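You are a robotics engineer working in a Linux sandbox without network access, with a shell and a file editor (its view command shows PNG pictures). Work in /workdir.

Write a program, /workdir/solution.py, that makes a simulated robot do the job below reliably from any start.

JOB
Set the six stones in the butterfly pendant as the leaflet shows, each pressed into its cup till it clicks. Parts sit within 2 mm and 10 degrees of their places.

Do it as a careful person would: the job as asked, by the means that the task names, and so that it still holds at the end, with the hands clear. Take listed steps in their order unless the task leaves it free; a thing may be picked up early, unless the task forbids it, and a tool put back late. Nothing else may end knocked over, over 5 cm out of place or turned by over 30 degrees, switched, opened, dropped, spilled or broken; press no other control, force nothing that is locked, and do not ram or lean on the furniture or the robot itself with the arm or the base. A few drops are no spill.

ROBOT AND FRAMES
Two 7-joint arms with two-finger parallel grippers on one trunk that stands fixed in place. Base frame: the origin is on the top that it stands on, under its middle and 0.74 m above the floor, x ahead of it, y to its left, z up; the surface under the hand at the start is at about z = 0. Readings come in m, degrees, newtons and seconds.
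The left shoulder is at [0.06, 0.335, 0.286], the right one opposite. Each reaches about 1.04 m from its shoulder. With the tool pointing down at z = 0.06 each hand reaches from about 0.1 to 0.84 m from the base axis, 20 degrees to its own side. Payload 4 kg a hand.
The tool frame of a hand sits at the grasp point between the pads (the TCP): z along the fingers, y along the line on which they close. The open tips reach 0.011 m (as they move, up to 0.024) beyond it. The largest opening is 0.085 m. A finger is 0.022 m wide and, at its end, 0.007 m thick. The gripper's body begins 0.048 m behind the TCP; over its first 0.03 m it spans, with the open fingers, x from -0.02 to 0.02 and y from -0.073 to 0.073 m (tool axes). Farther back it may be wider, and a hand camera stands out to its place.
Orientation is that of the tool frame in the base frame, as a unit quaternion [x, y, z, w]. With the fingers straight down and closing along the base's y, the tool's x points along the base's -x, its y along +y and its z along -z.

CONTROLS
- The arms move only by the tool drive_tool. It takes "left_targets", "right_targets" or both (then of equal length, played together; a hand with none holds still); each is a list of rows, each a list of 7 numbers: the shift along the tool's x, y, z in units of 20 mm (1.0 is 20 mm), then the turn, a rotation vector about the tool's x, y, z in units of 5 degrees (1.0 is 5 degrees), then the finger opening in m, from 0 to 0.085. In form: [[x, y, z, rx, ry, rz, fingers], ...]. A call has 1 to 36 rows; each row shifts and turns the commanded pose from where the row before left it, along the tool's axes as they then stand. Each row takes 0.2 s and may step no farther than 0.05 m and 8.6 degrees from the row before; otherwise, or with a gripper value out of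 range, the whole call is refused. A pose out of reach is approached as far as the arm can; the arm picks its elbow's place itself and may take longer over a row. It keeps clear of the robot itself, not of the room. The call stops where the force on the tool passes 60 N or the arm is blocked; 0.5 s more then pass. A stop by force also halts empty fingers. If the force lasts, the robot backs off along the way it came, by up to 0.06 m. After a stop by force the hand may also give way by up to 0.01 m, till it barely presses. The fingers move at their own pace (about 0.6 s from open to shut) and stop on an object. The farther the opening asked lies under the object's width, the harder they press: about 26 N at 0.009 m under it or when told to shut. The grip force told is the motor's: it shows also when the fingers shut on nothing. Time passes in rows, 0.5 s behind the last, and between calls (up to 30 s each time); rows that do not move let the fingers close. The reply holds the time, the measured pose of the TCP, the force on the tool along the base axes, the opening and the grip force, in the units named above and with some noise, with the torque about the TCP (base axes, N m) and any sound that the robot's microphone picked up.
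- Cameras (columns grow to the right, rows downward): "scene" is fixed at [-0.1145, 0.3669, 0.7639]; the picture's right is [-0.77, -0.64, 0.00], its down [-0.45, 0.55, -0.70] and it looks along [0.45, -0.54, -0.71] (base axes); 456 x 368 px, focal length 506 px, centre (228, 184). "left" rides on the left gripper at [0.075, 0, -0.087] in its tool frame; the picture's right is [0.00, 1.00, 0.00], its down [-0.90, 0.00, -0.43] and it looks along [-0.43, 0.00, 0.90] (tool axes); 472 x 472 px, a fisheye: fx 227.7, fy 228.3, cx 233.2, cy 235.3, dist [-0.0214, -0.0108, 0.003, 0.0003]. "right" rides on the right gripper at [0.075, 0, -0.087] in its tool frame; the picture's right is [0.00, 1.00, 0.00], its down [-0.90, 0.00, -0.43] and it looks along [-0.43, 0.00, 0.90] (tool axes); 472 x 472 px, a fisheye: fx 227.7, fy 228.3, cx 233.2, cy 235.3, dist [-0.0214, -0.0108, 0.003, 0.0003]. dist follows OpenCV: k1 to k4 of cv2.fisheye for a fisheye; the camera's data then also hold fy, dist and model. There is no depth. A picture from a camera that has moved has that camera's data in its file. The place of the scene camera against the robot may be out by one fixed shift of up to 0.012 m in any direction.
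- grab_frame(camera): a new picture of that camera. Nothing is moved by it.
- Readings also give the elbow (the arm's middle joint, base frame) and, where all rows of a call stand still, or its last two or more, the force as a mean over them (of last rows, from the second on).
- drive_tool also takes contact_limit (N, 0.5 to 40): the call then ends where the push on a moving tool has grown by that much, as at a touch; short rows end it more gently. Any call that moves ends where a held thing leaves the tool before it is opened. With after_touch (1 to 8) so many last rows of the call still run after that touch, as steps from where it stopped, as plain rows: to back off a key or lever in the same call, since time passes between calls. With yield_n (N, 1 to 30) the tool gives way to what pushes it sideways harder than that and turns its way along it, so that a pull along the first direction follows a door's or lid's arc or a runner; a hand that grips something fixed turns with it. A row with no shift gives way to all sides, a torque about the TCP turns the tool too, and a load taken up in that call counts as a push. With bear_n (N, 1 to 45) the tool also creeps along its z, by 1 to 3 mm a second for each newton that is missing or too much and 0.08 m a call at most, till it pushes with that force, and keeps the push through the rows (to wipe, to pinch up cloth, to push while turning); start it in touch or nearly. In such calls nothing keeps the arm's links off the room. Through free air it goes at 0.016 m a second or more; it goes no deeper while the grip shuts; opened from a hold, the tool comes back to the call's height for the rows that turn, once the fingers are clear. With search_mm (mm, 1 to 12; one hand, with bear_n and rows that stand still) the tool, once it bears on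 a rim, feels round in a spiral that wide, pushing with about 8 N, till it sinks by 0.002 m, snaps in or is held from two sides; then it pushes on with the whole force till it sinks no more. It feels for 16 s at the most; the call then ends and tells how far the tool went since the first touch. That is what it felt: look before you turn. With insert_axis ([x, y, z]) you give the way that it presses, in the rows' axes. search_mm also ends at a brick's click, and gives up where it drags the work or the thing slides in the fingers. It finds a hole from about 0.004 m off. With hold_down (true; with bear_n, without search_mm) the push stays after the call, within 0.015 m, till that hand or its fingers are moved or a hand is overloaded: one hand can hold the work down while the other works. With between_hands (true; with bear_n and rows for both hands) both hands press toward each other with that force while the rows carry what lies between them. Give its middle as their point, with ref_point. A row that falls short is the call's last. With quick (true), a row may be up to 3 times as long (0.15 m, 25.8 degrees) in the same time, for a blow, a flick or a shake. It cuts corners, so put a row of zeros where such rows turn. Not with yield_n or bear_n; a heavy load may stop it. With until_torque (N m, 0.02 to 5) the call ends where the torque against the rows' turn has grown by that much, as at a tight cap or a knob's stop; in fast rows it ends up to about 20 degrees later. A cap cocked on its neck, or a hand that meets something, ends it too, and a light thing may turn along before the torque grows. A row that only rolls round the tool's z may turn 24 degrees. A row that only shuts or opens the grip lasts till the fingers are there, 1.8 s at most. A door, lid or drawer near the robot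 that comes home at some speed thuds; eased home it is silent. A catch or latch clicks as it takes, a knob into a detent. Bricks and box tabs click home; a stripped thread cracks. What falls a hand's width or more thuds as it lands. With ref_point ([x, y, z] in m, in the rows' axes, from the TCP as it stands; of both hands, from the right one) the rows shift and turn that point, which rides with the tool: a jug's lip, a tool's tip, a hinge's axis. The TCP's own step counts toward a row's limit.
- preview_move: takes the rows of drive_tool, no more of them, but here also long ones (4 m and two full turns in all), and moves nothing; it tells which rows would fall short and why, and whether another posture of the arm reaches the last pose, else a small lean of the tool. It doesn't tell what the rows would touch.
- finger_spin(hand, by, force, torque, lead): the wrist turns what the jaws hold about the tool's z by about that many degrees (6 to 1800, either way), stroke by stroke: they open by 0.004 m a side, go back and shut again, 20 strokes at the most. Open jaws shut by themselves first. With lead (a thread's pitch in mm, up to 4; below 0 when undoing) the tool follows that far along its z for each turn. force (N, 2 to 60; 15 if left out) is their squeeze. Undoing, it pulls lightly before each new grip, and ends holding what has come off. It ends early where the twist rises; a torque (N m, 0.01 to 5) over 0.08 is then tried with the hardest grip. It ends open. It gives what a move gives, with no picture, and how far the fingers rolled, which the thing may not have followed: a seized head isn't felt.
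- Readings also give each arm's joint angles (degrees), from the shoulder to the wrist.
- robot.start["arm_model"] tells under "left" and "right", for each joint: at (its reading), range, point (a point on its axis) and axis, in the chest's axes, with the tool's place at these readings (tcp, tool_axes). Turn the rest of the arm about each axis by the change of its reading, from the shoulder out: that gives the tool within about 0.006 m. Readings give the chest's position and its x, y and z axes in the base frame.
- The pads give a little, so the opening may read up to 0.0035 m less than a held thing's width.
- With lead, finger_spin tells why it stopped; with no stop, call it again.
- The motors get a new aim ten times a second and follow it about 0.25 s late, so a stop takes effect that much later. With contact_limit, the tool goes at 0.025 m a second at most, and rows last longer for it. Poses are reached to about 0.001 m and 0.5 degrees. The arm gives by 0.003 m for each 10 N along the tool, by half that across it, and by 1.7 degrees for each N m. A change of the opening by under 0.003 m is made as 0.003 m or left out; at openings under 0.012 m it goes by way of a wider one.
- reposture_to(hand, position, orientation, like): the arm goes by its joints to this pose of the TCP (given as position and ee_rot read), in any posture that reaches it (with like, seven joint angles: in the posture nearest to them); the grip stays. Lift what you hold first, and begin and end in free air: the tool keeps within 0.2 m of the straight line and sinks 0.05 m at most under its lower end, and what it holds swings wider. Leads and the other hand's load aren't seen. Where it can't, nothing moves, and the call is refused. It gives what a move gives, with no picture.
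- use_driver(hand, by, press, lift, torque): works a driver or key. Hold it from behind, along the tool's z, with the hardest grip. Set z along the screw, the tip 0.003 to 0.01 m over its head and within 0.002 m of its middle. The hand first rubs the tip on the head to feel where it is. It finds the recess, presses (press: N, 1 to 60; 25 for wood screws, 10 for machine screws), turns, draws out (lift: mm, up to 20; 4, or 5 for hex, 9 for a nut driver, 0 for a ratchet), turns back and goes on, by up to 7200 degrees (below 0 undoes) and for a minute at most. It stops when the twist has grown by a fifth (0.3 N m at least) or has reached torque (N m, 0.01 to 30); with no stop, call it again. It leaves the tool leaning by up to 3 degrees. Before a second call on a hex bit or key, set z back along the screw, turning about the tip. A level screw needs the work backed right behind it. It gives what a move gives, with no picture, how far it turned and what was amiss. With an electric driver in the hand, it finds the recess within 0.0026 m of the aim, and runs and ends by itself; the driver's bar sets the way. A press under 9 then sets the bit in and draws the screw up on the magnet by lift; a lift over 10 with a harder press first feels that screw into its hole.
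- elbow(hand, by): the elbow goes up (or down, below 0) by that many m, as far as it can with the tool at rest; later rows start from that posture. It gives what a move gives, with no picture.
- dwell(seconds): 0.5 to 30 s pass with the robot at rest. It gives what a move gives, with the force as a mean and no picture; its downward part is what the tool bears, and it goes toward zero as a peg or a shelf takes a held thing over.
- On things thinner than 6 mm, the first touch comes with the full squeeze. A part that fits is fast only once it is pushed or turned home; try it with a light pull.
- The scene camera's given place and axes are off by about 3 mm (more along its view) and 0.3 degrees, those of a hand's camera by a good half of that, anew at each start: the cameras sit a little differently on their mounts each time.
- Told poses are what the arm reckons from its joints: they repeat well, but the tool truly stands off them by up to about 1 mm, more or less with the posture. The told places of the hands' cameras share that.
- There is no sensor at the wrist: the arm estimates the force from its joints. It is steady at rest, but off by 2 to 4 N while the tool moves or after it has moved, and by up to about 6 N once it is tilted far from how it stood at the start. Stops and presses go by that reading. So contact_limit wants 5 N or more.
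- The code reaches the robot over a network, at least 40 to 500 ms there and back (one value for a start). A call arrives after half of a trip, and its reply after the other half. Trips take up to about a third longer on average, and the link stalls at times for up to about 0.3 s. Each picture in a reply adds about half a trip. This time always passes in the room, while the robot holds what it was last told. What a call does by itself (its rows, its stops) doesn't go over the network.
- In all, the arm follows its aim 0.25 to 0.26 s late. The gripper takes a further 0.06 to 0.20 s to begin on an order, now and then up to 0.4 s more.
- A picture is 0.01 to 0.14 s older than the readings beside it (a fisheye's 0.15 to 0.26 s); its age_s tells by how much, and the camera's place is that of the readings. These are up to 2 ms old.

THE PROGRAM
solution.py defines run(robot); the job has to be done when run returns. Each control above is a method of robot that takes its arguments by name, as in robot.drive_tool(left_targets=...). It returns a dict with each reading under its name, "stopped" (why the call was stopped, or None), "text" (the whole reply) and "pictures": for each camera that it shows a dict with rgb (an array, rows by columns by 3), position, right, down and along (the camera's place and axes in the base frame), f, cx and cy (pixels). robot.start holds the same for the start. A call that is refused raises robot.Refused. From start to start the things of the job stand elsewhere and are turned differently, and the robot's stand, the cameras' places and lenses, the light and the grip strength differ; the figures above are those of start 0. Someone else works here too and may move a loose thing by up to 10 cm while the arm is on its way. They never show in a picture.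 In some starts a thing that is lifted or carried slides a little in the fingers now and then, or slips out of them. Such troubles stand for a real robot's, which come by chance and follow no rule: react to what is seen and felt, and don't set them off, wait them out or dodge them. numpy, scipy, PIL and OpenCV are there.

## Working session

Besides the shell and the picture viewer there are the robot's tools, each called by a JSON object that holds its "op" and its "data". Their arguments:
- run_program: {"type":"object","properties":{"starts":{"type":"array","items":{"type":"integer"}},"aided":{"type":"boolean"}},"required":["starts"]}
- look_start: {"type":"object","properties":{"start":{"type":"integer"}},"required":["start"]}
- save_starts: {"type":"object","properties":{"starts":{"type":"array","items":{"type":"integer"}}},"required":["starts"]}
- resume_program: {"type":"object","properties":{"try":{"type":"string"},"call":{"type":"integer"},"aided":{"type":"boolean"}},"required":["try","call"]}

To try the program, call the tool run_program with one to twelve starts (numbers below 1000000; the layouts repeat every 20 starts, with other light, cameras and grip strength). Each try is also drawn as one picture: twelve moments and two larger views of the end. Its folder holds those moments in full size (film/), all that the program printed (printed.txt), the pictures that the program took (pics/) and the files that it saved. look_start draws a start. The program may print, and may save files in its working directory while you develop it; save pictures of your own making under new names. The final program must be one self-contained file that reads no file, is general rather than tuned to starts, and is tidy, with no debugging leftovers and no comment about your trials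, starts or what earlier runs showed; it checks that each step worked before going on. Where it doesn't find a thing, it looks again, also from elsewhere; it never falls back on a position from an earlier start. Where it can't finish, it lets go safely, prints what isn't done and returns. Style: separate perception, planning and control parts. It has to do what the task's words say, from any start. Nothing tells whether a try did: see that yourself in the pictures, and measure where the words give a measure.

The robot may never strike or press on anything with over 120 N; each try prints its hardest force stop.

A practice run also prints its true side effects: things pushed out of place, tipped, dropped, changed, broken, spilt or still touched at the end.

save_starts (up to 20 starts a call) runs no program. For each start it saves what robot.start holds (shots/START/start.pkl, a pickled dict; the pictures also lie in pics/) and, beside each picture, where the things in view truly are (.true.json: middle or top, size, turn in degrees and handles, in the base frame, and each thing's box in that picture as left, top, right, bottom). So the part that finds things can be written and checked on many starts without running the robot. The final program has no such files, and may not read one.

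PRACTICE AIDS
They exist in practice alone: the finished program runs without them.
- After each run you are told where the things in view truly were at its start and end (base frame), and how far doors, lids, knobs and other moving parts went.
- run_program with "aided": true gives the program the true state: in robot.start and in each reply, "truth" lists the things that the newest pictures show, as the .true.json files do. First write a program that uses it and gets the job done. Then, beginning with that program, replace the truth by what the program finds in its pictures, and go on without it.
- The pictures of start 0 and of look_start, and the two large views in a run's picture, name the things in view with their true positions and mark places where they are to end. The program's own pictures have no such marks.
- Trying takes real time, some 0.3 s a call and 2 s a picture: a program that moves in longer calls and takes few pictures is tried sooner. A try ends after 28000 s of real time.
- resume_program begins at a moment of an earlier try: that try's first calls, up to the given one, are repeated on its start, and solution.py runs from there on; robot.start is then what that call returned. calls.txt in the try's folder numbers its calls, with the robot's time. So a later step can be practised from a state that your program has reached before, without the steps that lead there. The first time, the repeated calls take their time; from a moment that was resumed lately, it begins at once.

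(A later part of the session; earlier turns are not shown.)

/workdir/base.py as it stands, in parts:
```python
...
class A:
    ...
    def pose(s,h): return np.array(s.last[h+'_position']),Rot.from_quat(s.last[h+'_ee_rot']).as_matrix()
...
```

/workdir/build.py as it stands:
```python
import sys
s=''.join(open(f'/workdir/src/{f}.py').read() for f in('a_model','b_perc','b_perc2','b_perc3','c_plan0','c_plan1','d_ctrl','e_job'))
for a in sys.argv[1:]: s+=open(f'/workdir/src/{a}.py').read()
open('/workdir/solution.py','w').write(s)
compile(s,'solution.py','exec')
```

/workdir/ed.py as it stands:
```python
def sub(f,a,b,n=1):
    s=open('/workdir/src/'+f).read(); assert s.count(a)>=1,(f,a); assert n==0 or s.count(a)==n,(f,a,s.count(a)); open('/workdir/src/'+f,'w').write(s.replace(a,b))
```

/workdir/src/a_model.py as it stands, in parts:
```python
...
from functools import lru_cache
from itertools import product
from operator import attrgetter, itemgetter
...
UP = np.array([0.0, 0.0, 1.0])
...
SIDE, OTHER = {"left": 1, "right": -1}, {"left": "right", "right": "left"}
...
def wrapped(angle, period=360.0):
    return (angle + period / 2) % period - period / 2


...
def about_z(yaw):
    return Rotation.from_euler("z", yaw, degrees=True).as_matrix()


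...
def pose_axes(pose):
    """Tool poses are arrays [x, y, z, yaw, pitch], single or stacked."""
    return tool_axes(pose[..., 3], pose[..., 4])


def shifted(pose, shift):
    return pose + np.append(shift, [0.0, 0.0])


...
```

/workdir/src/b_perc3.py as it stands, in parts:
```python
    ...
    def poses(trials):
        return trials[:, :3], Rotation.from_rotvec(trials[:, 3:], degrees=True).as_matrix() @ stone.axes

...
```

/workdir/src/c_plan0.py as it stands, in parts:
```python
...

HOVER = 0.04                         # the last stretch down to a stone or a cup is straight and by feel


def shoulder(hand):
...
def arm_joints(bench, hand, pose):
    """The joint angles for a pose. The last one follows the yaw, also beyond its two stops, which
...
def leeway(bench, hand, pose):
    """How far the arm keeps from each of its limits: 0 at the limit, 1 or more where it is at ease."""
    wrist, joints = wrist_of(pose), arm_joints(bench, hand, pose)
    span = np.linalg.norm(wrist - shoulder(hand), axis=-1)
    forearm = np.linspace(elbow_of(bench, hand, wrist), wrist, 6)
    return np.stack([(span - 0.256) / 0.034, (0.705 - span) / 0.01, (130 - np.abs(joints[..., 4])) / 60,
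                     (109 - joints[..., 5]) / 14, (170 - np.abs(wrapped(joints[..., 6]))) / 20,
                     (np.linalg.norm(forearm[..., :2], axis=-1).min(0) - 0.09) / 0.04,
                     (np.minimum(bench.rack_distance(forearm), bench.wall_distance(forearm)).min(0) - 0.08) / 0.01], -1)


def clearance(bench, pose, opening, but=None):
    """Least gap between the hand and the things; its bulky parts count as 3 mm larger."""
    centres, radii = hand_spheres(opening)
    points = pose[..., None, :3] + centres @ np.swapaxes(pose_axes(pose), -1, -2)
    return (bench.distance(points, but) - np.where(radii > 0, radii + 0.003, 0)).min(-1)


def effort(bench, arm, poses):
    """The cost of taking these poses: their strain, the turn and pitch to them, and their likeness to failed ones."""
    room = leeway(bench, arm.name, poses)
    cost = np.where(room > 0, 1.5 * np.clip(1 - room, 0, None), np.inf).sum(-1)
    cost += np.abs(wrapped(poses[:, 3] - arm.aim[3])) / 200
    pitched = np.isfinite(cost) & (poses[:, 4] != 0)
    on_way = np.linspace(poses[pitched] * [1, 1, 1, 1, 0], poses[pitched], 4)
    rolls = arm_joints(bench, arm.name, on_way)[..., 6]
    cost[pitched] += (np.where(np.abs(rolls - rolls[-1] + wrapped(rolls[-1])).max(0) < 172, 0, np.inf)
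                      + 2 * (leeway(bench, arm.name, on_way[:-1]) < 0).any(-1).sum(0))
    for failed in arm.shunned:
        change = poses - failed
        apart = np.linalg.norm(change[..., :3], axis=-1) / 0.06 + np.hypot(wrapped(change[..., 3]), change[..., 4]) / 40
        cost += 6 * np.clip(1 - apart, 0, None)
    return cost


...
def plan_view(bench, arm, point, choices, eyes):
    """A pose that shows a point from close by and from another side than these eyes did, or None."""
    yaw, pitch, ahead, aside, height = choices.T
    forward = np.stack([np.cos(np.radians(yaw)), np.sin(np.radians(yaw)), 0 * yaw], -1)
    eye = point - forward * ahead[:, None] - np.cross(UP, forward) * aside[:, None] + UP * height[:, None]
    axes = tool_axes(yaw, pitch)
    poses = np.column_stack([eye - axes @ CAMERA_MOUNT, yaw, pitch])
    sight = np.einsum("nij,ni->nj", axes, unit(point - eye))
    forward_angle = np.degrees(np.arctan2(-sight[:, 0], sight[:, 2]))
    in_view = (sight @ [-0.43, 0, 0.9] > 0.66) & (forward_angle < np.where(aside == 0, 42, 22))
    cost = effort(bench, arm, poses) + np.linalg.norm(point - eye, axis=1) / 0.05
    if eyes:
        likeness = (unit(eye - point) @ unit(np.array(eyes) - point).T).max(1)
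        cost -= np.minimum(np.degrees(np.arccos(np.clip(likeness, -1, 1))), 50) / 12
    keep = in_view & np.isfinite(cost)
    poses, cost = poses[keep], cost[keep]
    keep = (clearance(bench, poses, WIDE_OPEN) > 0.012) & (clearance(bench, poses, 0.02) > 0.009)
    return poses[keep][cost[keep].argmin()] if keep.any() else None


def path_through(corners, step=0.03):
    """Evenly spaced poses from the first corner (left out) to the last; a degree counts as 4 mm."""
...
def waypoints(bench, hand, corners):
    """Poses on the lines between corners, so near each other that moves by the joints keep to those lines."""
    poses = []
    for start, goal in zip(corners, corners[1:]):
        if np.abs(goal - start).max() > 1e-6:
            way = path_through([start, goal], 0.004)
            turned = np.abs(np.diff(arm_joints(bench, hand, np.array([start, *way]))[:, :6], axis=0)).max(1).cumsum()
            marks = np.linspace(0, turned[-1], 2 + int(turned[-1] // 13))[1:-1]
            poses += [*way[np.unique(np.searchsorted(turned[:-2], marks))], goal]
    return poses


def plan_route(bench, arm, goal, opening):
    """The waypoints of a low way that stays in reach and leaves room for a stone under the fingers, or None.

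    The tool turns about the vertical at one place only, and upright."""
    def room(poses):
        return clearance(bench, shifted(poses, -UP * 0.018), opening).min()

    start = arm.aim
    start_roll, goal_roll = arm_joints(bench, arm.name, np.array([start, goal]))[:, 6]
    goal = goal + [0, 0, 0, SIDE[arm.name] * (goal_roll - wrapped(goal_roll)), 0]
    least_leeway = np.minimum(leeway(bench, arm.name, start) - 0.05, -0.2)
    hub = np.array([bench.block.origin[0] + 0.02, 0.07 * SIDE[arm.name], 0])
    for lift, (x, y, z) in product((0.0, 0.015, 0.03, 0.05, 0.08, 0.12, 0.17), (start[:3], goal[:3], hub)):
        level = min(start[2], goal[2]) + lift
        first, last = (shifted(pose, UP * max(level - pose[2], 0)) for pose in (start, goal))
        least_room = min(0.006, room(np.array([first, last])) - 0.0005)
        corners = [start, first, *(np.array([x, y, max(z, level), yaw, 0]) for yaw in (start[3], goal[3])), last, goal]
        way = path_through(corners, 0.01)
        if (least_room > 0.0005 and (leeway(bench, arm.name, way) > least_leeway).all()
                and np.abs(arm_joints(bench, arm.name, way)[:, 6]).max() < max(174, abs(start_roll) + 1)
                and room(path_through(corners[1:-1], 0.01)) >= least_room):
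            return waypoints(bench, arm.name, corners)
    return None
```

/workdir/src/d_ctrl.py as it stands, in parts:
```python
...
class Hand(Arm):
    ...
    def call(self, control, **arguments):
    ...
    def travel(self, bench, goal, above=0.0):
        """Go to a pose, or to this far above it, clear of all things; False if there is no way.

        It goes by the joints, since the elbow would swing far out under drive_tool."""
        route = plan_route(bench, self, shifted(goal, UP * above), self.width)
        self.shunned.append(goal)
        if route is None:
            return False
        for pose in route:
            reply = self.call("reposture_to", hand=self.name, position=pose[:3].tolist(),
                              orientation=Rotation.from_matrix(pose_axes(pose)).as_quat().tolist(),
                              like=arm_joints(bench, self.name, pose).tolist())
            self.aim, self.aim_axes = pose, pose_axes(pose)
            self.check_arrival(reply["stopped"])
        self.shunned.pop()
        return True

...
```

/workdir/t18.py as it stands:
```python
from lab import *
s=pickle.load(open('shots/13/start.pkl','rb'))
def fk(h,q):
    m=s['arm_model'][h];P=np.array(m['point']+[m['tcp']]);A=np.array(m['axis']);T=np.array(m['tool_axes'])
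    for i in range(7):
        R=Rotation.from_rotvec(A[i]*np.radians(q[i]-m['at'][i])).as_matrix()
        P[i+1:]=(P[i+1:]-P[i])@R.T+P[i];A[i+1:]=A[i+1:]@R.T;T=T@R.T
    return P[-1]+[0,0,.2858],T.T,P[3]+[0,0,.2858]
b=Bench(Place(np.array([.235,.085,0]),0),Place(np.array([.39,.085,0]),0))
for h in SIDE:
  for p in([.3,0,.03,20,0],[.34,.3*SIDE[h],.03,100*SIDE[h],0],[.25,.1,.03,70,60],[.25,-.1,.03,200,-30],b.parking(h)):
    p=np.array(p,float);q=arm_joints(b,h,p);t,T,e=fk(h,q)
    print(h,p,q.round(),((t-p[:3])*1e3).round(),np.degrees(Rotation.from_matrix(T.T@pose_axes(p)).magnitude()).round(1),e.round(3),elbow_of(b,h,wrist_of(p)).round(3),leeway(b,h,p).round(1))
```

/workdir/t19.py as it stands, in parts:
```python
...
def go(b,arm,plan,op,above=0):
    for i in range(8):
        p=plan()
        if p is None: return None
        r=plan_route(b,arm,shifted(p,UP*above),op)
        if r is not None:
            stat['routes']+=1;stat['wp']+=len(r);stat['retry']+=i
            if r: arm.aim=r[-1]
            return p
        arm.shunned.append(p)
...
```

```bash
cd /workdir && python3 - <<'EOF'
from ed import sub
sub('c_plan0.py','''(109 - joints[..., 5]) / 14, (170 - np.abs(wrapped(joints[..., 6]))) / 20,
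                     (np.linalg.norm(''','''(109 - joints[..., 5]) / 14, (np.linalg.norm(''')
sub('c_plan0.py','''    room = leeway(bench, arm.name, poses)
    cost =''','''    roll = wrapped(arm_joints(bench, arm.name, poses)[:, 6])
    room = np.column_stack([leeway(bench, arm.name, poses), (MOST_ROLL - 2 - np.abs(roll)) / 20])
    cost =''')
sub('c_plan0.py','''    on_way = np.linspace(poses[pitched] * [1, 1, 1, 1, 0], poses[pitched], 4)
    rolls = arm_joints(bench, arm.name, on_way)[..., 6]
    cost[pitched] += (np.where(np.abs(rolls - rolls[-1] + wrapped(rolls[-1])).max(0) < 172, 0, np.inf)
                      + 2 * (leeway(bench, arm.name, on_way[:-1]) < 0).any(-1).sum(0))
''','''    on_way = np.linspace(poses[pitched] * [1, 1, 1, 1, 0], poses[pitched], 3, endpoint=False)
    cost[pitched] += 2 * (leeway(bench, arm.name, on_way) < 0).any(-1).sum(0)
''')
sub('c_plan0.py','''is straight and by feel
''','''is straight and by feel
MOST_ROLL = 172                      # of the last joint, either way
''')
sub('c_plan0.py','''def clearance(bench, pose, opening, but=None):''','''def passing(bench, hand, poses):
    """The joints and tool axes on a way through poses: the tool is rolled back where it would pass its stop."""
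    joints = arm_joints(bench, hand, poses)
    back = np.clip(joints[:, 6], -MOST_ROLL, MOST_ROLL) - joints[:, 6]
    joints[:, 6] += back
    return joints, pose_axes(poses) @ about_z(SIDE[hand] * back)


def clearance(bench, pose, opening, but=None, axes=None):''')
sub('c_plan0.py','np.swapaxes(pose_axes(pose), -1, -2)','np.swapaxes(pose_axes(pose) if axes is None else axes, -1, -2)')
sub('c_plan0.py','''        return clearance(bench, shifted(poses, -UP * 0.018), opening).min()

    start = arm.aim
    start_roll, goal_roll = arm_joints(bench, arm.name, np.array([start, goal]))[:, 6]
    goal = goal + [0, 0, 0, SIDE[arm.name] * (goal_roll - wrapped(goal_roll)), 0]
''','''        return clearance(bench, shifted(poses, -UP * 0.018), opening, axes=passing(bench, arm.name, poses)[1]).min()

    start, roll = arm.aim, arm_joints(bench, arm.name, goal)[6]
    goal = goal + [0, 0, 0, SIDE[arm.name] * (roll - wrapped(roll)), 0]
''')
sub('c_plan0.py','''        way = path_through(corners, 0.01)
        if (least_room > 0.0005 and (leeway(bench, arm.name, way) > least_leeway).all()
                and np.abs(arm_joints(bench, arm.name, way)[:, 6]).max() < max(174, abs(start_roll) + 1)
''','''        if (least_room > 0.0005 and (leeway(bench, arm.name, path_through(corners, 0.01)) > least_leeway).all()
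''')
sub('c_plan0.py','''    poses = []
    for start, goal in zip(corners, corners[1:]):
        if np.abs''','''    poses = []
    for start, goal in zip(corners, corners[1:]):
        if np.abs''')
sub('c_plan0.py','''goal]
    return poses
''','''goal]
    return np.array(poses or corners[-1:])
''')
sub('d_ctrl.py','''        for pose in route:
            reply = self.call("reposture_to", hand=self.name, position=pose[:3].tolist(),
                              orientation=Rotation.from_matrix(pose_axes(pose)).as_quat().tolist(),
                              like=arm_joints(bench, self.name, pose).tolist())
            self.aim, self.aim_axes = pose, pose_axes(pose)
''','''        for pose, joints, axes in zip(route, *passing(bench, self.name, route)):
            reply = self.call("reposture_to", hand=self.name, position=pose[:3].tolist(), like=joints.tolist(),
                              orientation=Rotation.from_matrix(axes).as_quat().tolist())
            self.aim, self.aim_axes = pose, axes
''')
EOF
sed -i 's/if r: arm.aim=r\[-1\]/arm.aim=r[-1]/' t19.py
cat >> t18.py <<'EOF'
for h in SIDE:
    P=np.array([[.25,.05,.1,y,50.] for y in(-300,-200,0,200,300)]);J,X=passing(b,h,P)
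    print([np.degrees(Rotation.from_matrix(fk(h,q)[1].T@x).magnitude()).round(1) for q,x in zip(J,X)],J[:,6])
EOF
python3 t18.py | tail -2
(timeout 500 python3 t19.py 1 60 > v/p1.txt 2>&1 &) ; timeout 500 python3 t19.py 2 40 v | grep -v 'None r:c[0-9] p0>None'; cat v/p1.txt
```

```text
[np.float64(0.0), np.float64(0.0), np.float64(0.0), np.float64(0.0), np.float64(0.0)] [ 172.      163.5087  172.     -163.3224 -172.    ]
[np.float64(0.0), np.float64(0.0), np.float64(0.0), np.float64(0.0), np.float64(0.0)] [-172.     -150.6143  155.0134  172.      172.    ]
ok  0.33 -0.115 pearl 90 [0.026 0.243] l:c18 p8>72 t26 r:c21 p0>72 t18 5s
ok  0.23 -0.065 pink 90 [-0.015  0.101] l:c12 p0>72 t18 r:c12 p0>72 t18 8s
ok  0.23 -0.115 pink 90 [0.082 0.075] l:c12 p-8>64 t18 r:c12 p0>72 t18 7s
ok  0.28 -0.065 pearl 0 [-0.125  0.105] l:c9 p0>0 t0 r:c9 p0>0 t0 12s
ok  0.23 0.085 teal 180 [0.016 0.138] l:c22 p-16>72 t92 r:c20 p-16>72 t92 18s
ok  0.23 -0.115 teal 90 [-0.006  0.242] l:c12 p8>72 t26 r:c11 p8>68 t30 6s
ok  0.28 0.085 pink 180 [-0.021 -0.094] l:c21 p-16>72 t92 r:c21 p-16>72 t92 22s
ok  0.28 -0.115 purple 90 [-0.021  0.158] l:c18 p0>72 t18 r:c18 p0>72 t18 5s
ok  0.33 -0.015 teal 180 [0.019 0.243] l:c20 p-16>72 t92 r:c20 p-16>72 t92 19s
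ok  0.28 -0.115 pink 90 [0.042 0.204] l:c12 p0>72 t18 r:c12 p0>72 t18 7s
ok  0.33 -0.115 purple 180 [0.046 0.124] l:c20 p-16>72 t92 r:c20 p-16>72 t92 9s
ok  0.23 0.035 pink 0 [-0.011  0.204] l:c15 p-40>-32 t8 r:c1 p0>None 5s
ok  0.23 -0.065 teal 0 [-0.132  0.204] l:c15 p-32>-24 t8 r:c5 p0>None 3s
ok  0.23 -0.115 pearl 90 [0.117 0.241] l:c17 p8>72 t26 r:c17 p8>72 t26 6s
ok  0.23 -0.065 pink 0 [-0.118 -0.172] l:c11 p-16>-12 t4 r:c20 p-40>-32 t8 7s
ok  0.28 -0.115 teal 90 [-0.009 -0.133] l:c11 p-16>40 t34 r:c14 p16>72 t34 6s
ok  0.23 -0.065 pink 0 [-0.002 -0.126] l:c1 p0>None r:c13 p16>12 t4 6s
ok  0.23 -0.065 teal 180 [-0.022  0.109] l:c20 p-16>72 t92 r:c20 p-16>72 t92 19s
ok  0.23 -0.015 pink 90 [-0.075 -0.174] l:c12 p0>72 t18 r:c15 p40>-20 t30 3s
ok  0.23 0.085 pearl 0 [-0.012  0.083] l:c13 p16>16 t0 r:c2 p0>None 6s
ok  0.23 -0.065 teal 90 [-0.015  0.182] l:c10 p-24>36 t30 r:c10 p-16>48 t26 6s
ok  0.33 0.035 teal 0 [-0.056  0.195] l:c12 p-8>-8 t0 r:c2 p0>None 7s
Counter({'wp': 5485, 'routes': 880, 'retry': 11, 'fail': 0})
ok  0.28 -0.065 teal 180 [0.067 0.135] l:c20 p-16>72 t92 r:c20 p-16>72 t92 NOPARK 25s
ok  0.23 -0.065 pearl 180 [ 0.059 -0.246] l:c22 p-16>72 t92 r:c25 p-16>72 NOPUT 17s
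```

```bash
cd /workdir && pkill -f t19.py; python3 - <<'EOF'
from ed import sub
sub('c_plan0.py','''    hub = np.array([bench.block.origin[0] + 0.02, 0.07 * SIDE[arm.name], 0])
    for lift, (x, y, z) in product((0.0, 0.015, 0.03, 0.05, 0.08, 0.12, 0.17), (start[:3], goal[:3], hub)):
''','''    lifts = (0.0, 0.015, 0.03, 0.05, 0.08, 0.12, 0.17)
    hubs = [(bench.block.origin[0] + x, y * SIDE[arm.name], 0) for x, y in product((0.02, 0.07), (0.07, -0.05, 0.2))]
    for lift, (x, y, z) in chain(product(lifts, (start[:3], goal[:3], hubs[0])), product(lifts, hubs[1:])):
''')
sub('a_model.py','from itertools import product','from itertools import chain, product')
EOF
(timeout 560 python3 t19.py 1 60 > v/p1.txt 2>&1 &) ; timeout 560 python3 t19.py 3 50; cat v/p1.txt; python3 build.py dev
```

```text
Counter({'wp': 7338, 'routes': 1097, 'retry': 3, 'fail': 0})
ok  0.23 0.085 purple 0 [0.012 0.243] l:nopick8 r:c10 p8>8 t0 9s
```

{"op": "run_program", "data": {"starts": [13,18], "aided": true}}

```text
start 13: the program ran to its end; ended at 1167 s after 749 calls; force stops 0; side effects: none; picture: runs/014_start13/film.png
truly, at the start (base frame, m): purple oval stone middle [0.343, 0.175, 0.006], turned -83.0 degrees; cream pearl stone middle [0.141, 0.175, 0.017], turned 151.0 degrees; teal wing stone middle [0.308, -0.038, 0.017], turned 136.0 degrees; teal wing stone middle [0.296, 0.1, 0.017], turned -10.0 degrees; pink wing stone middle [0.163, 0.106, 0.017], turned -38.0 degrees; pink wing stone middle [0.149, -0.088, 0.017], turned 153.0 degrees; pendant leaflet middle [0.492, 0.083, 0.133], turned -99.0 degrees; butterfly pendant middle [0.236, 0.085, 0.03], turned -90.0 degrees; blue project board middle [0.23, 0.085, 0.016], turned -90.0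 degrees; blue thread cone middle [0.607, 0.405, 0.038], turned 90.0 degrees; orange thread cone middle [0.59, 0.463, 0.038], turned 90.0 degrees; green thread cone middle [0.605, 0.52, 0.038], turned 90.0 degrees; beeswax cake middle [0.485, 0.61, 0.007], turned 90.0 degrees; brass wire reel middle [0.595, -0.295, 0.015], turned 90.0 degrees; ribbon reel middle [0.58, 0.605, 0.011], turned 90.0 degrees; silver wire reel middle [0.58, -0.38, 0.015], turned 90.0 degrees
truly, at the end (base frame, m): purple oval stone middle [0.225, 0.087, 0.036], turned 87.0 degrees; cream pearl stone middle [0.251, 0.086, 0.036], turned -95.0 degrees; teal wing stone middle [0.245, 0.113, 0.036], turned 41.0 degrees; teal wing stone middle [0.244, 0.059, 0.036], turned 60.0 degrees; pink wing stone middle [0.214, 0.108, 0.036], turned -114.0 degrees; pink wing stone middle [0.213, 0.065, 0.036], turned 34.0 degrees; steel bench block middle [0.48, -0.46, 0.01], turned 98.0 degrees; beeswax cake middle [0.485, 0.61, 0.007], turned 90.0 degrees; silver wire reel middle [0.58, -0.38, 0.015], turned 90.0 degrees; orange thread cone middle [0.59, 0.463, 0.038], turned 90.0 degrees; brass wire reel middle [0.595, -0.295, 0.015], turned 90.0 degrees; ribbon reel middle [0.58, 0.605, 0.011], turned 90.0 degrees; green thread cone middle [0.605, 0.52, 0.038], turned 90.0 degrees; blue thread cone middle [0.607, 0.405, 0.038], turned 90.0 degrees
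take purple r at [341.7, 174.8, 6.0] tilt 90 yaw/pitch [188.2, 8.0] put 72 along -7.5 skew 0 cost 20.2
Looking again: the right hand didn't arrive (stopped (right hand): the held thing left the tool; the commanded pose is now the measured one).
take purple r at [158.4, -41.1, 17.0] tilt 90 yaw/pitch [171.8, 0.0] put 72 along -7.5 skew 0 cost 18.1
Looking again: the right hand didn't arrive (stopped (right hand): the held thing left the tool; the commanded pose is now the measured one).
== press_home t=493
== press_home t=772
enter teal w23.5 [[0.8, 0.1, 2.2], [-0.1, -0.4, 2.3], [0.8, 0.2, 2.3]] False
Looking again: the teal stone didn't go into its cup.
== press_home t=1018
All six stones are set.
19N pea0.2 16N pin-0.0 17N pin-0.0 18N! 20N tea2.3 tea0.4 20N! 23N tea-0.3 18N
end t=1167 cpu=48 elbow gap 0.094@1114

start 18: the program ran to its end; ended at 1119 s after 715 calls; force stops 0; side effects: none; picture: runs/014_start18/film.png
truly, at the start (base frame, m): purple oval stone middle [0.375, 0.173, 0.017], turned -41.0 degrees; cream pearl stone middle [0.153, -0.075, 0.006], turned 99.0 degrees; teal wing stone middle [0.375, -0.187, 0.017], turned 18.0 degrees; teal wing stone middle [0.291, -0.099, 0.017], turned 0.0 degrees; pink wing stone middle [0.183, 0.152, 0.017], turned -24.0 degrees; pink wing stone middle [0.193, -0.224, 0.017], turned -53.0 degrees; pendant leaflet middle [0.544, -0.071, 0.133], turned -83.0 degrees; orange thread cone middle [0.64, 0.363, 0.038], turned 90.0 degrees; blue thread cone middle [0.657, 0.305, 0.038], turned 90.0 degrees; green thread cone middle [0.655, 0.42, 0.038], turned 90.0 degrees; beeswax cake middle [0.535, 0.51, 0.007], turned 90.0 degrees; butterfly pendant middle [0.286, -0.015, 0.03],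 turned -90.0 degrees; ribbon reel middle [0.63, 0.505, 0.011], turned 90.0 degrees; blue project board middle [0.28, -0.015, 0.016], turned -90.0 degrees; brass wire reel middle [0.645, -0.395, 0.015], turned 90.0 degrees
truly, at the end (base frame, m): purple oval stone middle [0.275, -0.014, 0.036], turned -91.0 degrees; cream pearl stone middle [0.301, -0.014, 0.036], turned -53.0 degrees; teal wing stone middle [0.294, -0.041, 0.036], turned 143.0 degrees; teal wing stone middle [0.295, 0.013, 0.036], turned -15.0 degrees; pink wing stone middle [0.263, 0.008, 0.036], turned -9.0 degrees; pink wing stone middle [0.263, -0.035, 0.036], turned -84.0 degrees; steel bench block middle [0.53, -0.56, 0.01], turned 98.0 degrees; silver wire reel middle [0.63, -0.48, 0.015], turned 90.0 degrees; brass wire reel middle [0.645, -0.395, 0.015], turned 90.0 degrees; copper wire reel middle [0.64, -0.565, 0.015], turned 90.0 degrees; blue thread cone middle [0.657, 0.305, 0.038], turned 90.0 degrees
Looking again: the right hand didn't arrive (stopped (right hand): the held thing left the tool; the commanded pose is now the measured one).
take pearl r at [153.1, -74.4, 6.0] tilt 90 yaw/pitch [187.5, 0.0] put 72 along -7.5 skew 0 cost 15.3
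Looking again: the right hand didn't arrive (stopped (right hand): the held thing left the tool; the commanded pose is now the measured one).
== press_home t=678
== change_hands t=753
All six stones are set.
pur0.1 17N pea-0.3 16N pin0.3 18N! 22N pin-0.0 16N tea0.4 17N tea0.4 18N
end t=1119 cpu=44 elbow gap 0.080@379
```

```bash
cd /workdir && for r in 014_start13 014_start18; do grep -B3 'thud\|left the tool' runs/$r/log.txt | grep -v 'truth\|SETBACK\|snap' | cut -c1-170; echo; done; grep -v '^  ' runs/014_start13/log.txt | sed -n '/^take purple r at \[158/,/pearl/p' | cut -c1-250; grep -B16 -m1 '^enter teal' runs/014_start13/log.txt | grep -v repos | cut -c1-200; grep -B2 -A2 't379 ' runs/014_start18/log.txt | cut -c1-200
```

```text
  t156 repos r p[269.5, 80.0, 81.3] w27.9 g37 F[1.7, -1.0, 0.8] j[65, 35, 0, 104, 6, 38, -62] e[0.17, -0.11, 0.63]
  t157 repos r p[226.9, 26.9, 81.3] w27.9 g36 F[0.5, -0.3, 2.0] j[65, 30, -1, 116, 4, 33, -62] e[0.15, -0.14, 0.65]
  t158 repos r p[182.5, -28.8, 81.4] w27.9 g36 F[0.6, -1.0, 0.1] j[67, 25, -1, 127, 1, 28, -60] e[0.13, -0.17, 0.67]
  t162 repos r p[182.8, -28.6, 81.1] w0.0 g30 F[-1.3, -0.8, 1.0] j[68, 25, 1, 127, 0, 28, -112] e[0.13, -0.17, 0.67] stopped (right hand): the held thing left the tool; t
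--
== set_stone t=410
  t413 repos r p[229.9, -51.6, 79.1] w11.9 g36 F[-0.9, 0.2, 1.4] j[58, 25, 0, 127, 0, 28, -58] e[0.16, -0.18, 0.67]
  t414 repos r p[227.1, 23.1, 89.4] w11.9 g36 F[-0.1, -1.8, 1.8] j[65, 29, 1, 115, -1, 36, -64] e[0.15, -0.15, 0.65]
  t416 repos r p[224.8, 86.3, 99.5] w0.0 g27 F[-0.5, -3.2, 1.7] j[69, 33, 1, 103, -1, 44, -67] e[0.15, -0.12, 0.64] stopped (right hand): the held thing left the tool; th

  t114 drive r p[374.5, 173.3, 79.5] w12.0 g25 F[-0.1, 1.0, -0.3] j[57, 51, -1, 71, 2, 59, -11] e[0.24, -0.06, 0.55]
== set_stone t=114
  t117 repos r p[374.2, 172.8, 79.9] w12.0 g25 F[0.8, 0.7, 1.1] j[58, 50, 1, 71, -1, 59, -57] e[0.24, -0.06, 0.55]
  t118 repos r p[353.8, 133.1, 83.0] w0.0 g20 F[-0.3, 0.3, -0.1] j[58, 45, 1, 82, -1, 53, -57] e[0.22, -0.08, 0.58] stopped (right hand): the held thing left the tool; th
--
  t465 drive r p[280.3, -151.2, 39.7] w12.0 g25 F[0.4, -0.9, 1.8] j[39, 29, 1, 136, -2, 15, -97] e[0.22, -0.21, 0.65]
  t466 drive r p[280.2, -151.2, 80.2] w12.0 g25 F[1.7, -1.0, 0.7] j[40, 22, 2, 134, -2, 24, -97] e[0.18, -0.23, 0.68]
== set_stone t=466
  t476 repos r p[280.0, -151.2, 78.9] w0.0 g20 F[0.5, 0.5, 1.6] j[37, 22, -2, 134, 2, 24, 89] e[0.19, -0.24, 0.68] stopped (right hand): the held thing left the tool; the

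take purple r at [158.4, -41.1, 17.0] tilt 90 yaw/pitch [171.8, 0.0] put 72 along -7.5 skew 0 cost 18.1
hover refit purple all 213 [0.1, 0.1, -0.0] single 269 [0.4, 0.5, -0.0]
== put_down t=285
== examine t=319
spotted [('purple', [230.3, -51.5, 16.5], 0)] [('purple', [0.231, -0.051, 0.019], 0.86, 'purple', 0.89)]
truth [('purp', [0.231, -0.052, 0.017], 0), ('crea', [0.141, 0.175, 0.017], 0), ('teal', [0.308, -0.038, 0.017], 0), ('teal', [0.296, 0.1, 0.017], 0), ('pink', [0.163, 0.106, 0.017], 0), ('pink', [0.149, -0.088, 0.017], 0)]
== approach t=394
== take t=405
take purple r at [230.3, -51.5, 16.5] tilt 0 yaw/pitch [213.3, 0.0] put None along 0.0 skew 0 cost 2.0
hover refit purple all 236 [0.0, -0.1, -0.0] single 247 [0.2, -0.5, -0.0]
== set_stone t=410
SETBACK set_stone the right hand didn't arrive (stopped (right hand): the held thing left the tool; the commanded pose is now the measured one)
== survey t=416
== inspect_pendant t=437
block 4 ([-1.7, -0.3, 0.0], np.float64(0.09)) (0.74, [136, 125, 130, 125], 0.83)
pendant [0.1, 0.2, 0.0] 0.1 match 0.33 block [234.6, 85.5, 0.0] 0.01
spotted [('teal', [307.3, -38.3, 16.5], 0), ('teal', [296.9, 100.7, 16.5], 0), ('purple', [224.0, 86.4, 36.7], 23), ('pink', [148.7, -87.6, 16.5], 0), ('pink', [162.9, 106.5, 16.5], 0), ('pearl', [142.2, 175.6, 17.0], 90)] [('teal', [0.307, -0.037, 0
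  snap 58 taketeal
hover refit teal all 377 [-0.2, 0.1, 0.0] single 434 [-1.1, 0.5, 0.0]
  t882 drive r p[298.0, 100.4, 38.8] w29.9 g0 F[-0.2, -1.9, 1.6] j[61, 44, 0, 97, 0, 40, -61] e[0.21, -0.08, 0.59]
  t883 drive r p[298.0, 100.4, 38.9] w23.5 g36 F[-0.2, -1.7, 1.6] j[61, 44, 0, 97, 0, 40, -61] e[0.21, -0.08, 0.59]
  t884 drive r p[298.3, 100.6, 79.0] w23.5 g36 F[0.7, -0.5, 0.6] j[61, 40, 0, 95, 0, 45, -61] e[0.2, -0.1, 0.61]
== set_stone t=884
  snap 59 set
block 1 ([-0.6, -0.6, 0.0], np.float64(0.04)) (0.36, [58], 0.98)
  t892 drive r p[245.8, 114.9, 63.9] w23.5 g36 F[1.5, 0.5, 1.6] j[66, 40, -2, 98, 2, 42, -14] e[0.18, -0.08, 0.61]
  t893 drive r p[246.4, 116.0, 61.3] w23.5 g36 F[1.2, -2.1, 4.4] j[66, 41, -2, 97, 2, 42, -14] e[0.18, -0.08, 0.6] stopped in row 1 (right hand): the force on the tool changed by as much as was asked;
  t893 drive r p[245.2, 114.7, 62.7] w23.5 g36 F[1.4, 1.2, 1.0] j[66, 40, -1, 98, 2, 41, -14] e[0.17, -0.08, 0.61]
  t894 drive r p[245.5, 115.5, 61.4] w23.5 g35 F[1.3, -2.0, 2.8] j[66, 40, -2, 98, 2, 41, -14] e[0.17, -0.08, 0.61] stopped in row 1 (right hand): the force on the tool changed by as much as was asked
  t895 drive r p[246.7, 116.0, 63.1] w23.5 g36 F[0.5, -2.1, 1.6] j[66, 41, -2, 97, 1, 42, -13] e[0.18, -0.08, 0.61]
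  t896 drive r p[246.5, 116.0, 61.4] w23.5 g36 F[0.8, -1.8, 3.6] j[66, 41, -2, 97, 1, 42, -13] e[0.18, -0.08, 0.6] stopped in row 1 (right hand): the force on the tool changed by as much as was asked;
enter teal w23.5 [[0.8, 0.1, 2.2], [-0.1, -0.4, 2.3], [0.8, 0.2, 2.3]] False
  t376 repos r p[284.5, -165.0, 75.7] w17.5 g0 F[1.4, 0.3, 2.2] j[36, 62, 69, 139, -70, 98, -162] e[0.37, -0.12, 0.48]
  t378 repos r p[283.9, -165.3, 75.8] w17.5 g0 F[2.0, -0.6, 3.0] j[37, 53, 64, 140, -71, 86, -168] e[0.34, -0.13, 0.53]
  t379 repos r p[284.0, -165.8, 76.1] w17.5 g0 F[1.9, 1.1, 1.8] j[35, 43, 53, 141, -71, 70, -172] e[0.3, -0.17, 0.59]
  t380 repos r p[284.5, -165.5, 76.1] w17.5 g0 F[1.8, 0.5, 1.9] j[30, 36, 41, 141, -70, 58, -172] e[0.28, -0.21, 0.62]
  t382 repos r p[284.4, -165.7, 75.7] w17.5 g0 F[1.4, 1.4, 1.9] j[23, 31, 27, 141, -68, 46, -172] e[0.26, -0.25, 0.64]
```

```bash
cd /workdir && sed -n '/== examine t=8[0-9][0-9]/,$p' runs/014_start13/log.txt | grep -v 'repos\|snap' | cut -c1-190 | head -70
```

```text
== examine t=801
spotted [('teal', [295.6, 100.9, 16.5], 0)] [('teal', [0.292, 0.101, 0.019], 0.98, 'teal', 0.8)]
truth [('purp', [0.225, 0.087, 0.036], 0), ('crea', [0.251, 0.086, 0.036], 0), ('teal', [0.308, -0.038, 0.017], 0), ('teal', [0.296, 0.1, 0.017], 0), ('pink', [0.214, 0.109, 0.036], 0), ('pi
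== approach t=866
  t870 drive r p[240.2, 177.8, 59.6] w29.9 g0 F[1.9, -2.2, 2.1] j[57, 51, 1, 80, -28, 60, -55] e[0.24, -0.06, 0.55]
== take t=878
take teal r at [295.6, 100.9, 16.5] tilt 0 yaw/pitch [180.0, 0.0] put None along -2.5 skew 0 cost 2.0
hover refit teal all 377 [-0.2, 0.1, 0.0] single 434 [-1.1, 0.5, 0.0]
  t882 drive r p[298.0, 100.4, 38.8] w29.9 g0 F[-0.2, -1.9, 1.6] j[61, 44, 0, 97, 0, 40, -61] e[0.21, -0.08, 0.59]
  t883 drive r p[298.0, 100.4, 38.9] w23.5 g36 F[-0.2, -1.7, 1.6] j[61, 44, 0, 97, 0, 40, -61] e[0.21, -0.08, 0.59]
  t884 drive r p[298.3, 100.6, 79.0] w23.5 g36 F[0.7, -0.5, 0.6] j[61, 40, 0, 95, 0, 45, -61] e[0.2, -0.1, 0.61]
== set_stone t=884
block 1 ([-0.6, -0.6, 0.0], np.float64(0.04)) (0.36, [58], 0.98)
  t892 drive r p[245.8, 114.9, 63.9] w23.5 g36 F[1.5, 0.5, 1.6] j[66, 40, -2, 98, 2, 42, -14] e[0.18, -0.08, 0.61]
  t893 drive r p[246.4, 116.0, 61.3] w23.5 g36 F[1.2, -2.1, 4.4] j[66, 41, -2, 97, 2, 42, -14] e[0.18, -0.08, 0.6] stopped in row 1 (right hand): the force on the tool changed by as much as 
  t893 drive r p[245.2, 114.7, 62.7] w23.5 g36 F[1.4, 1.2, 1.0] j[66, 40, -1, 98, 2, 41, -14] e[0.17, -0.08, 0.61]
  t894 drive r p[245.5, 115.5, 61.4] w23.5 g35 F[1.3, -2.0, 2.8] j[66, 40, -2, 98, 2, 41, -14] e[0.17, -0.08, 0.61] stopped in row 1 (right hand): the force on the tool changed by as much as
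  t895 drive r p[246.7, 116.0, 63.1] w23.5 g36 F[0.5, -2.1, 1.6] j[66, 41, -2, 97, 1, 42, -13] e[0.18, -0.08, 0.61]
  t896 drive r p[246.5, 116.0, 61.4] w23.5 g36 F[0.8, -1.8, 3.6] j[66, 41, -2, 97, 1, 42, -13] e[0.18, -0.08, 0.6] stopped in row 1 (right hand): the force on the tool changed by as much as 
enter teal w23.5 [[0.8, 0.1, 2.2], [-0.1, -0.4, 2.3], [0.8, 0.2, 2.3]] False
  t897 drive r p[246.3, 115.9, 101.7] w23.5 g36 F[0.7, -0.7, 1.5] j[66, 37, -2, 96, 2, 48, -14] e[0.17, -0.1, 0.62]
SETBACK set_stone the teal stone didn't go into its cup
== put_down t=897
  t903 drive r p[230.3, 188.0, 40.9] w23.5 g36 F[0.2, -2.0, 8.3] j[72, 49, 0, 84, 0, 47, -11] e[0.16, -0.03, 0.56]
  t904 drive r p[230.3, 187.9, 40.8] w29.6 g0 F[0.4, -0.8, 3.9] j[72, 49, 0, 84, 0, 47, -11] e[0.16, -0.03, 0.56]
  t905 drive r p[230.5, 187.9, 78.5] w29.6 g0 F[0.7, -1.0, 2.6] j[72, 45, 0, 83, 0, 52, -12] e[0.16, -0.05, 0.58]
== survey t=905
  t916 drive r p[262.4, -54.5, 213.1] w84.7 g0 F[1.4, -0.2, -0.2] j[53, 11, -1, 113, 0, 56, 106] e[0.11, -0.27, 0.7]
== inspect_pendant t=924
block 4 ([-1.4, -0.9, 0.0], np.float64(0.25)) (1.05, [140, 132, 135, 129], 0.86)
pendant [0.4, 1.0, 0.0] -1.2 match 0.33 block [234.5, 85.9, 0.0] 0.03
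spotted [('teal', [307.0, -37.9, 16.5], 0), ('teal', [229.5, 186.2, 16.5], 0)] [('teal', [0.307, -0.037, 0.019], 1.0, 'teal', 0.9), ('teal', [0.229, 0.188, 0.019], 0.99, 'teal', 0.93)]
truth [('purp', [0.225, 0.087, 0.036], 0), ('crea', [0.251, 0.086, 0.036], 0), ('teal', [0.308, -0.038, 0.017], 0), ('teal', [0.23, 0.185, 0.017], 0), ('pink', [0.214, 0.108, 0.036], 0), ('p
== examine t=944
spotted [('teal', [228.9, 186.0, 16.5], 0)] [('teal', [0.232, 0.188, 0.019], 0.96, 'teal', 0.84)]
truth [('purp', [0.225, 0.087, 0.036], 0), ('crea', [0.251, 0.086, 0.036], 0), ('teal', [0.308, -0.038, 0.017], 0), ('teal', [0.23, 0.185, 0.017], 0), ('pink', [0.214, 0.108, 0.036], 0), ('p
== approach t=985
  t987 drive r p[169.4, 260.9, 58.8] w30.3 g0 F[2.7, -1.2, 0.8] j[76, 43, -1, 101, -23, 13, -145] e[0.14, -0.05, 0.59]
== take t=997
take teal r at [228.9, 186.0, 16.5] tilt 0 yaw/pitch [110.0, 0.0] put None along -2.5 skew 0 cost 2.1
hover refit teal all 389 [-0.1, -0.1, 0.0] single 416 [-0.5, -0.4, 0.0]
  t1000 drive r p[229.2, 183.0, 38.3] w30.3 g0 F[0.8, 0.3, 1.8] j[72, 48, 1, 86, -1, 46, -141] e[0.16, -0.03, 0.57]
  t1002 drive r p[229.2, 183.0, 38.5] w23.5 g36 F[-0.1, -0.6, 2.1] j[72, 48, 1, 86, -1, 46, -140] e[0.16, -0.03, 0.57]
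  t1003 drive r p[229.7, 183.3, 78.5] w23.5 g36 F[0.5, -2.2, 0.1] j[72, 45, 2, 84, -1, 51, -140] e[0.15, -0.05, 0.59]
== set_stone t=1003
block 1 ([0.2, 0.6, 0.0], np.float64(-0.05)) (0.5, [56], 0.98)
  t1010 drive r p[245.2, 57.1, 63.3] w23.5 g36 F[1.7, -0.2, 1.2] j[65, 36, 1, 109, -1, 36, -124] e[0.17, -0.11, 0.63]
  t1011 drive r p[245.0, 57.6, 59.0] w23.5 g36 F[2.6, -2.0, 7.1] j[65, 36, 1, 109, -1, 35, -124] e[0.17, -0.11, 0.63]
enter teal w23.5 [[0.1, 0.3, 0.4]] True
  t1012 drive r p[245.2, 57.6, 58.9] w23.5 g36 F[1.5, -2.4, 10.9] j[65, 36, 1, 109, -1, 35, -124] e[0.17, -0.11, 0.63]
  t1013 drive r p[245.2, 57.6, 58.9] w23.5 g36 F[2.1, -4.0, 13.4] j[65, 36, 1, 109, -1, 35, -124] e[0.17, -0.11, 0.63]
  t1014 drive r p[245.3, 57.7, 58.8] w23.5 g36 F[1.6, -5.2, 17.7] j[65, 36, 1, 109, -1, 35, -124] e[0.17, -0.11, 0.63]
  t1014 drive r p[245.3, 57.7, 58.7] w23.5 g36 F[1.5, -5.8, 19.8] j[65, 36, 1, 109, -1, 35, -124] e[0.17, -0.11, 0.62]
  t1015 drive r p[244.8, 58.0, 59.1] w23.5 g36 F[2.5, -1.6, 3.5] j[65, 36, 1, 109, -1, 35, -124] e[0.17, -0.11, 0.62]
press [10.9, 13.4, 17.7, 19.8, 3.5] 0
  t1016 drive r p[244.7, 58.0, 59.0] w27.5 g0 F[-0.2, -0.6, 2.6] j[65, 36, 1, 109, -1, 35, -123] e[0.17, -0.11, 0.62]
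  t1018 drive r p[245.1, 57.8, 99.0] w27.5 g0 F[0.1, -0.4, 0.4] j[65, 32, 1, 107, -1, 41, -123] e[0.16, -0.13, 0.64]
== press_home t=1018
  t1020 drive r p[243.4, 60.3, 106.1] w0.0 g29 F[0.3, 0.4, 0.4] j[66, 31, 1, 106, -1, 43, -124] e[0.15, -0.13, 0.65]
  t1022 drive r p[243.5, 60.0, 66.3] w0.0 g26 F[2.8, -1.9, 4.1] j[66, 35, 2, 108, -1, 36, -123] e[0.16, -0.11, 0.63] stopped in row 2 (right hand): the force on the tool changed by as much a
  t1023 drive r p[243.6, 60.0, 66.2] w0.0 g26 F[2.4, -3.3, 7.6] j[66, 35, 2, 108, -1, 36, -123] e[0.16, -0.11, 0.63]
  t1024 drive r p[243.6, 60.0, 66.2] w0.0 g26 F[2.2, -3.5, 9.6] j[66, 35, 2, 108, -1, 36, -123] e[0.16, -0.11, 0.63]
  t1024 drive r p[243.7, 60.0, 66.1] w0.0 g26 F[1.7, -4.6, 14.2] j[66, 35, 2, 108, -1, 36, -123] e[0.16, -0.11, 0.63]
  t1025 drive r p[243.7, 60.0, 66.1] w0.0 g26 F[1.2, -5.4, 16.3] j[66, 35, 2, 108, -1, 36, -123] e[0.16, -0.11, 0.63]
  t1026 drive r p[243.7, 60.0, 66.1] w0.0 g26 F[1.2, -5.9, 18.2] j[66, 35, 2, 108, -1, 36, -123] e[0.16, -0.11, 0.63]
  t1026 drive r p[243.7, 60.0, 66.0] w0.0 g26 F[0.4, -7.4, 22.7] j[66, 35, 2, 108, -1, 36, -123] e[0.16, -0.11, 0.63]
  t1028 drive r p[243.5, 59.8, 65.3] w0.0 g29 F[3.0, -1.0, 3.4] j[66, 36, 2, 108, -1, 36, -123] e[0.16, -0.11, 0.63]
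press [7.6, 9.6, 14.2, 16.3, 18.2, 22.7, 22.7, 3.4] 1
  t1029 drive r p[243.8, 60.3, 105.2] w0.0 g28 F[0.8, -0.2, 2.9] j[66, 31, 2, 106, -1, 43, -123] e[0.15, -0.13, 0.65]
== inspect_pendant t=1029
```

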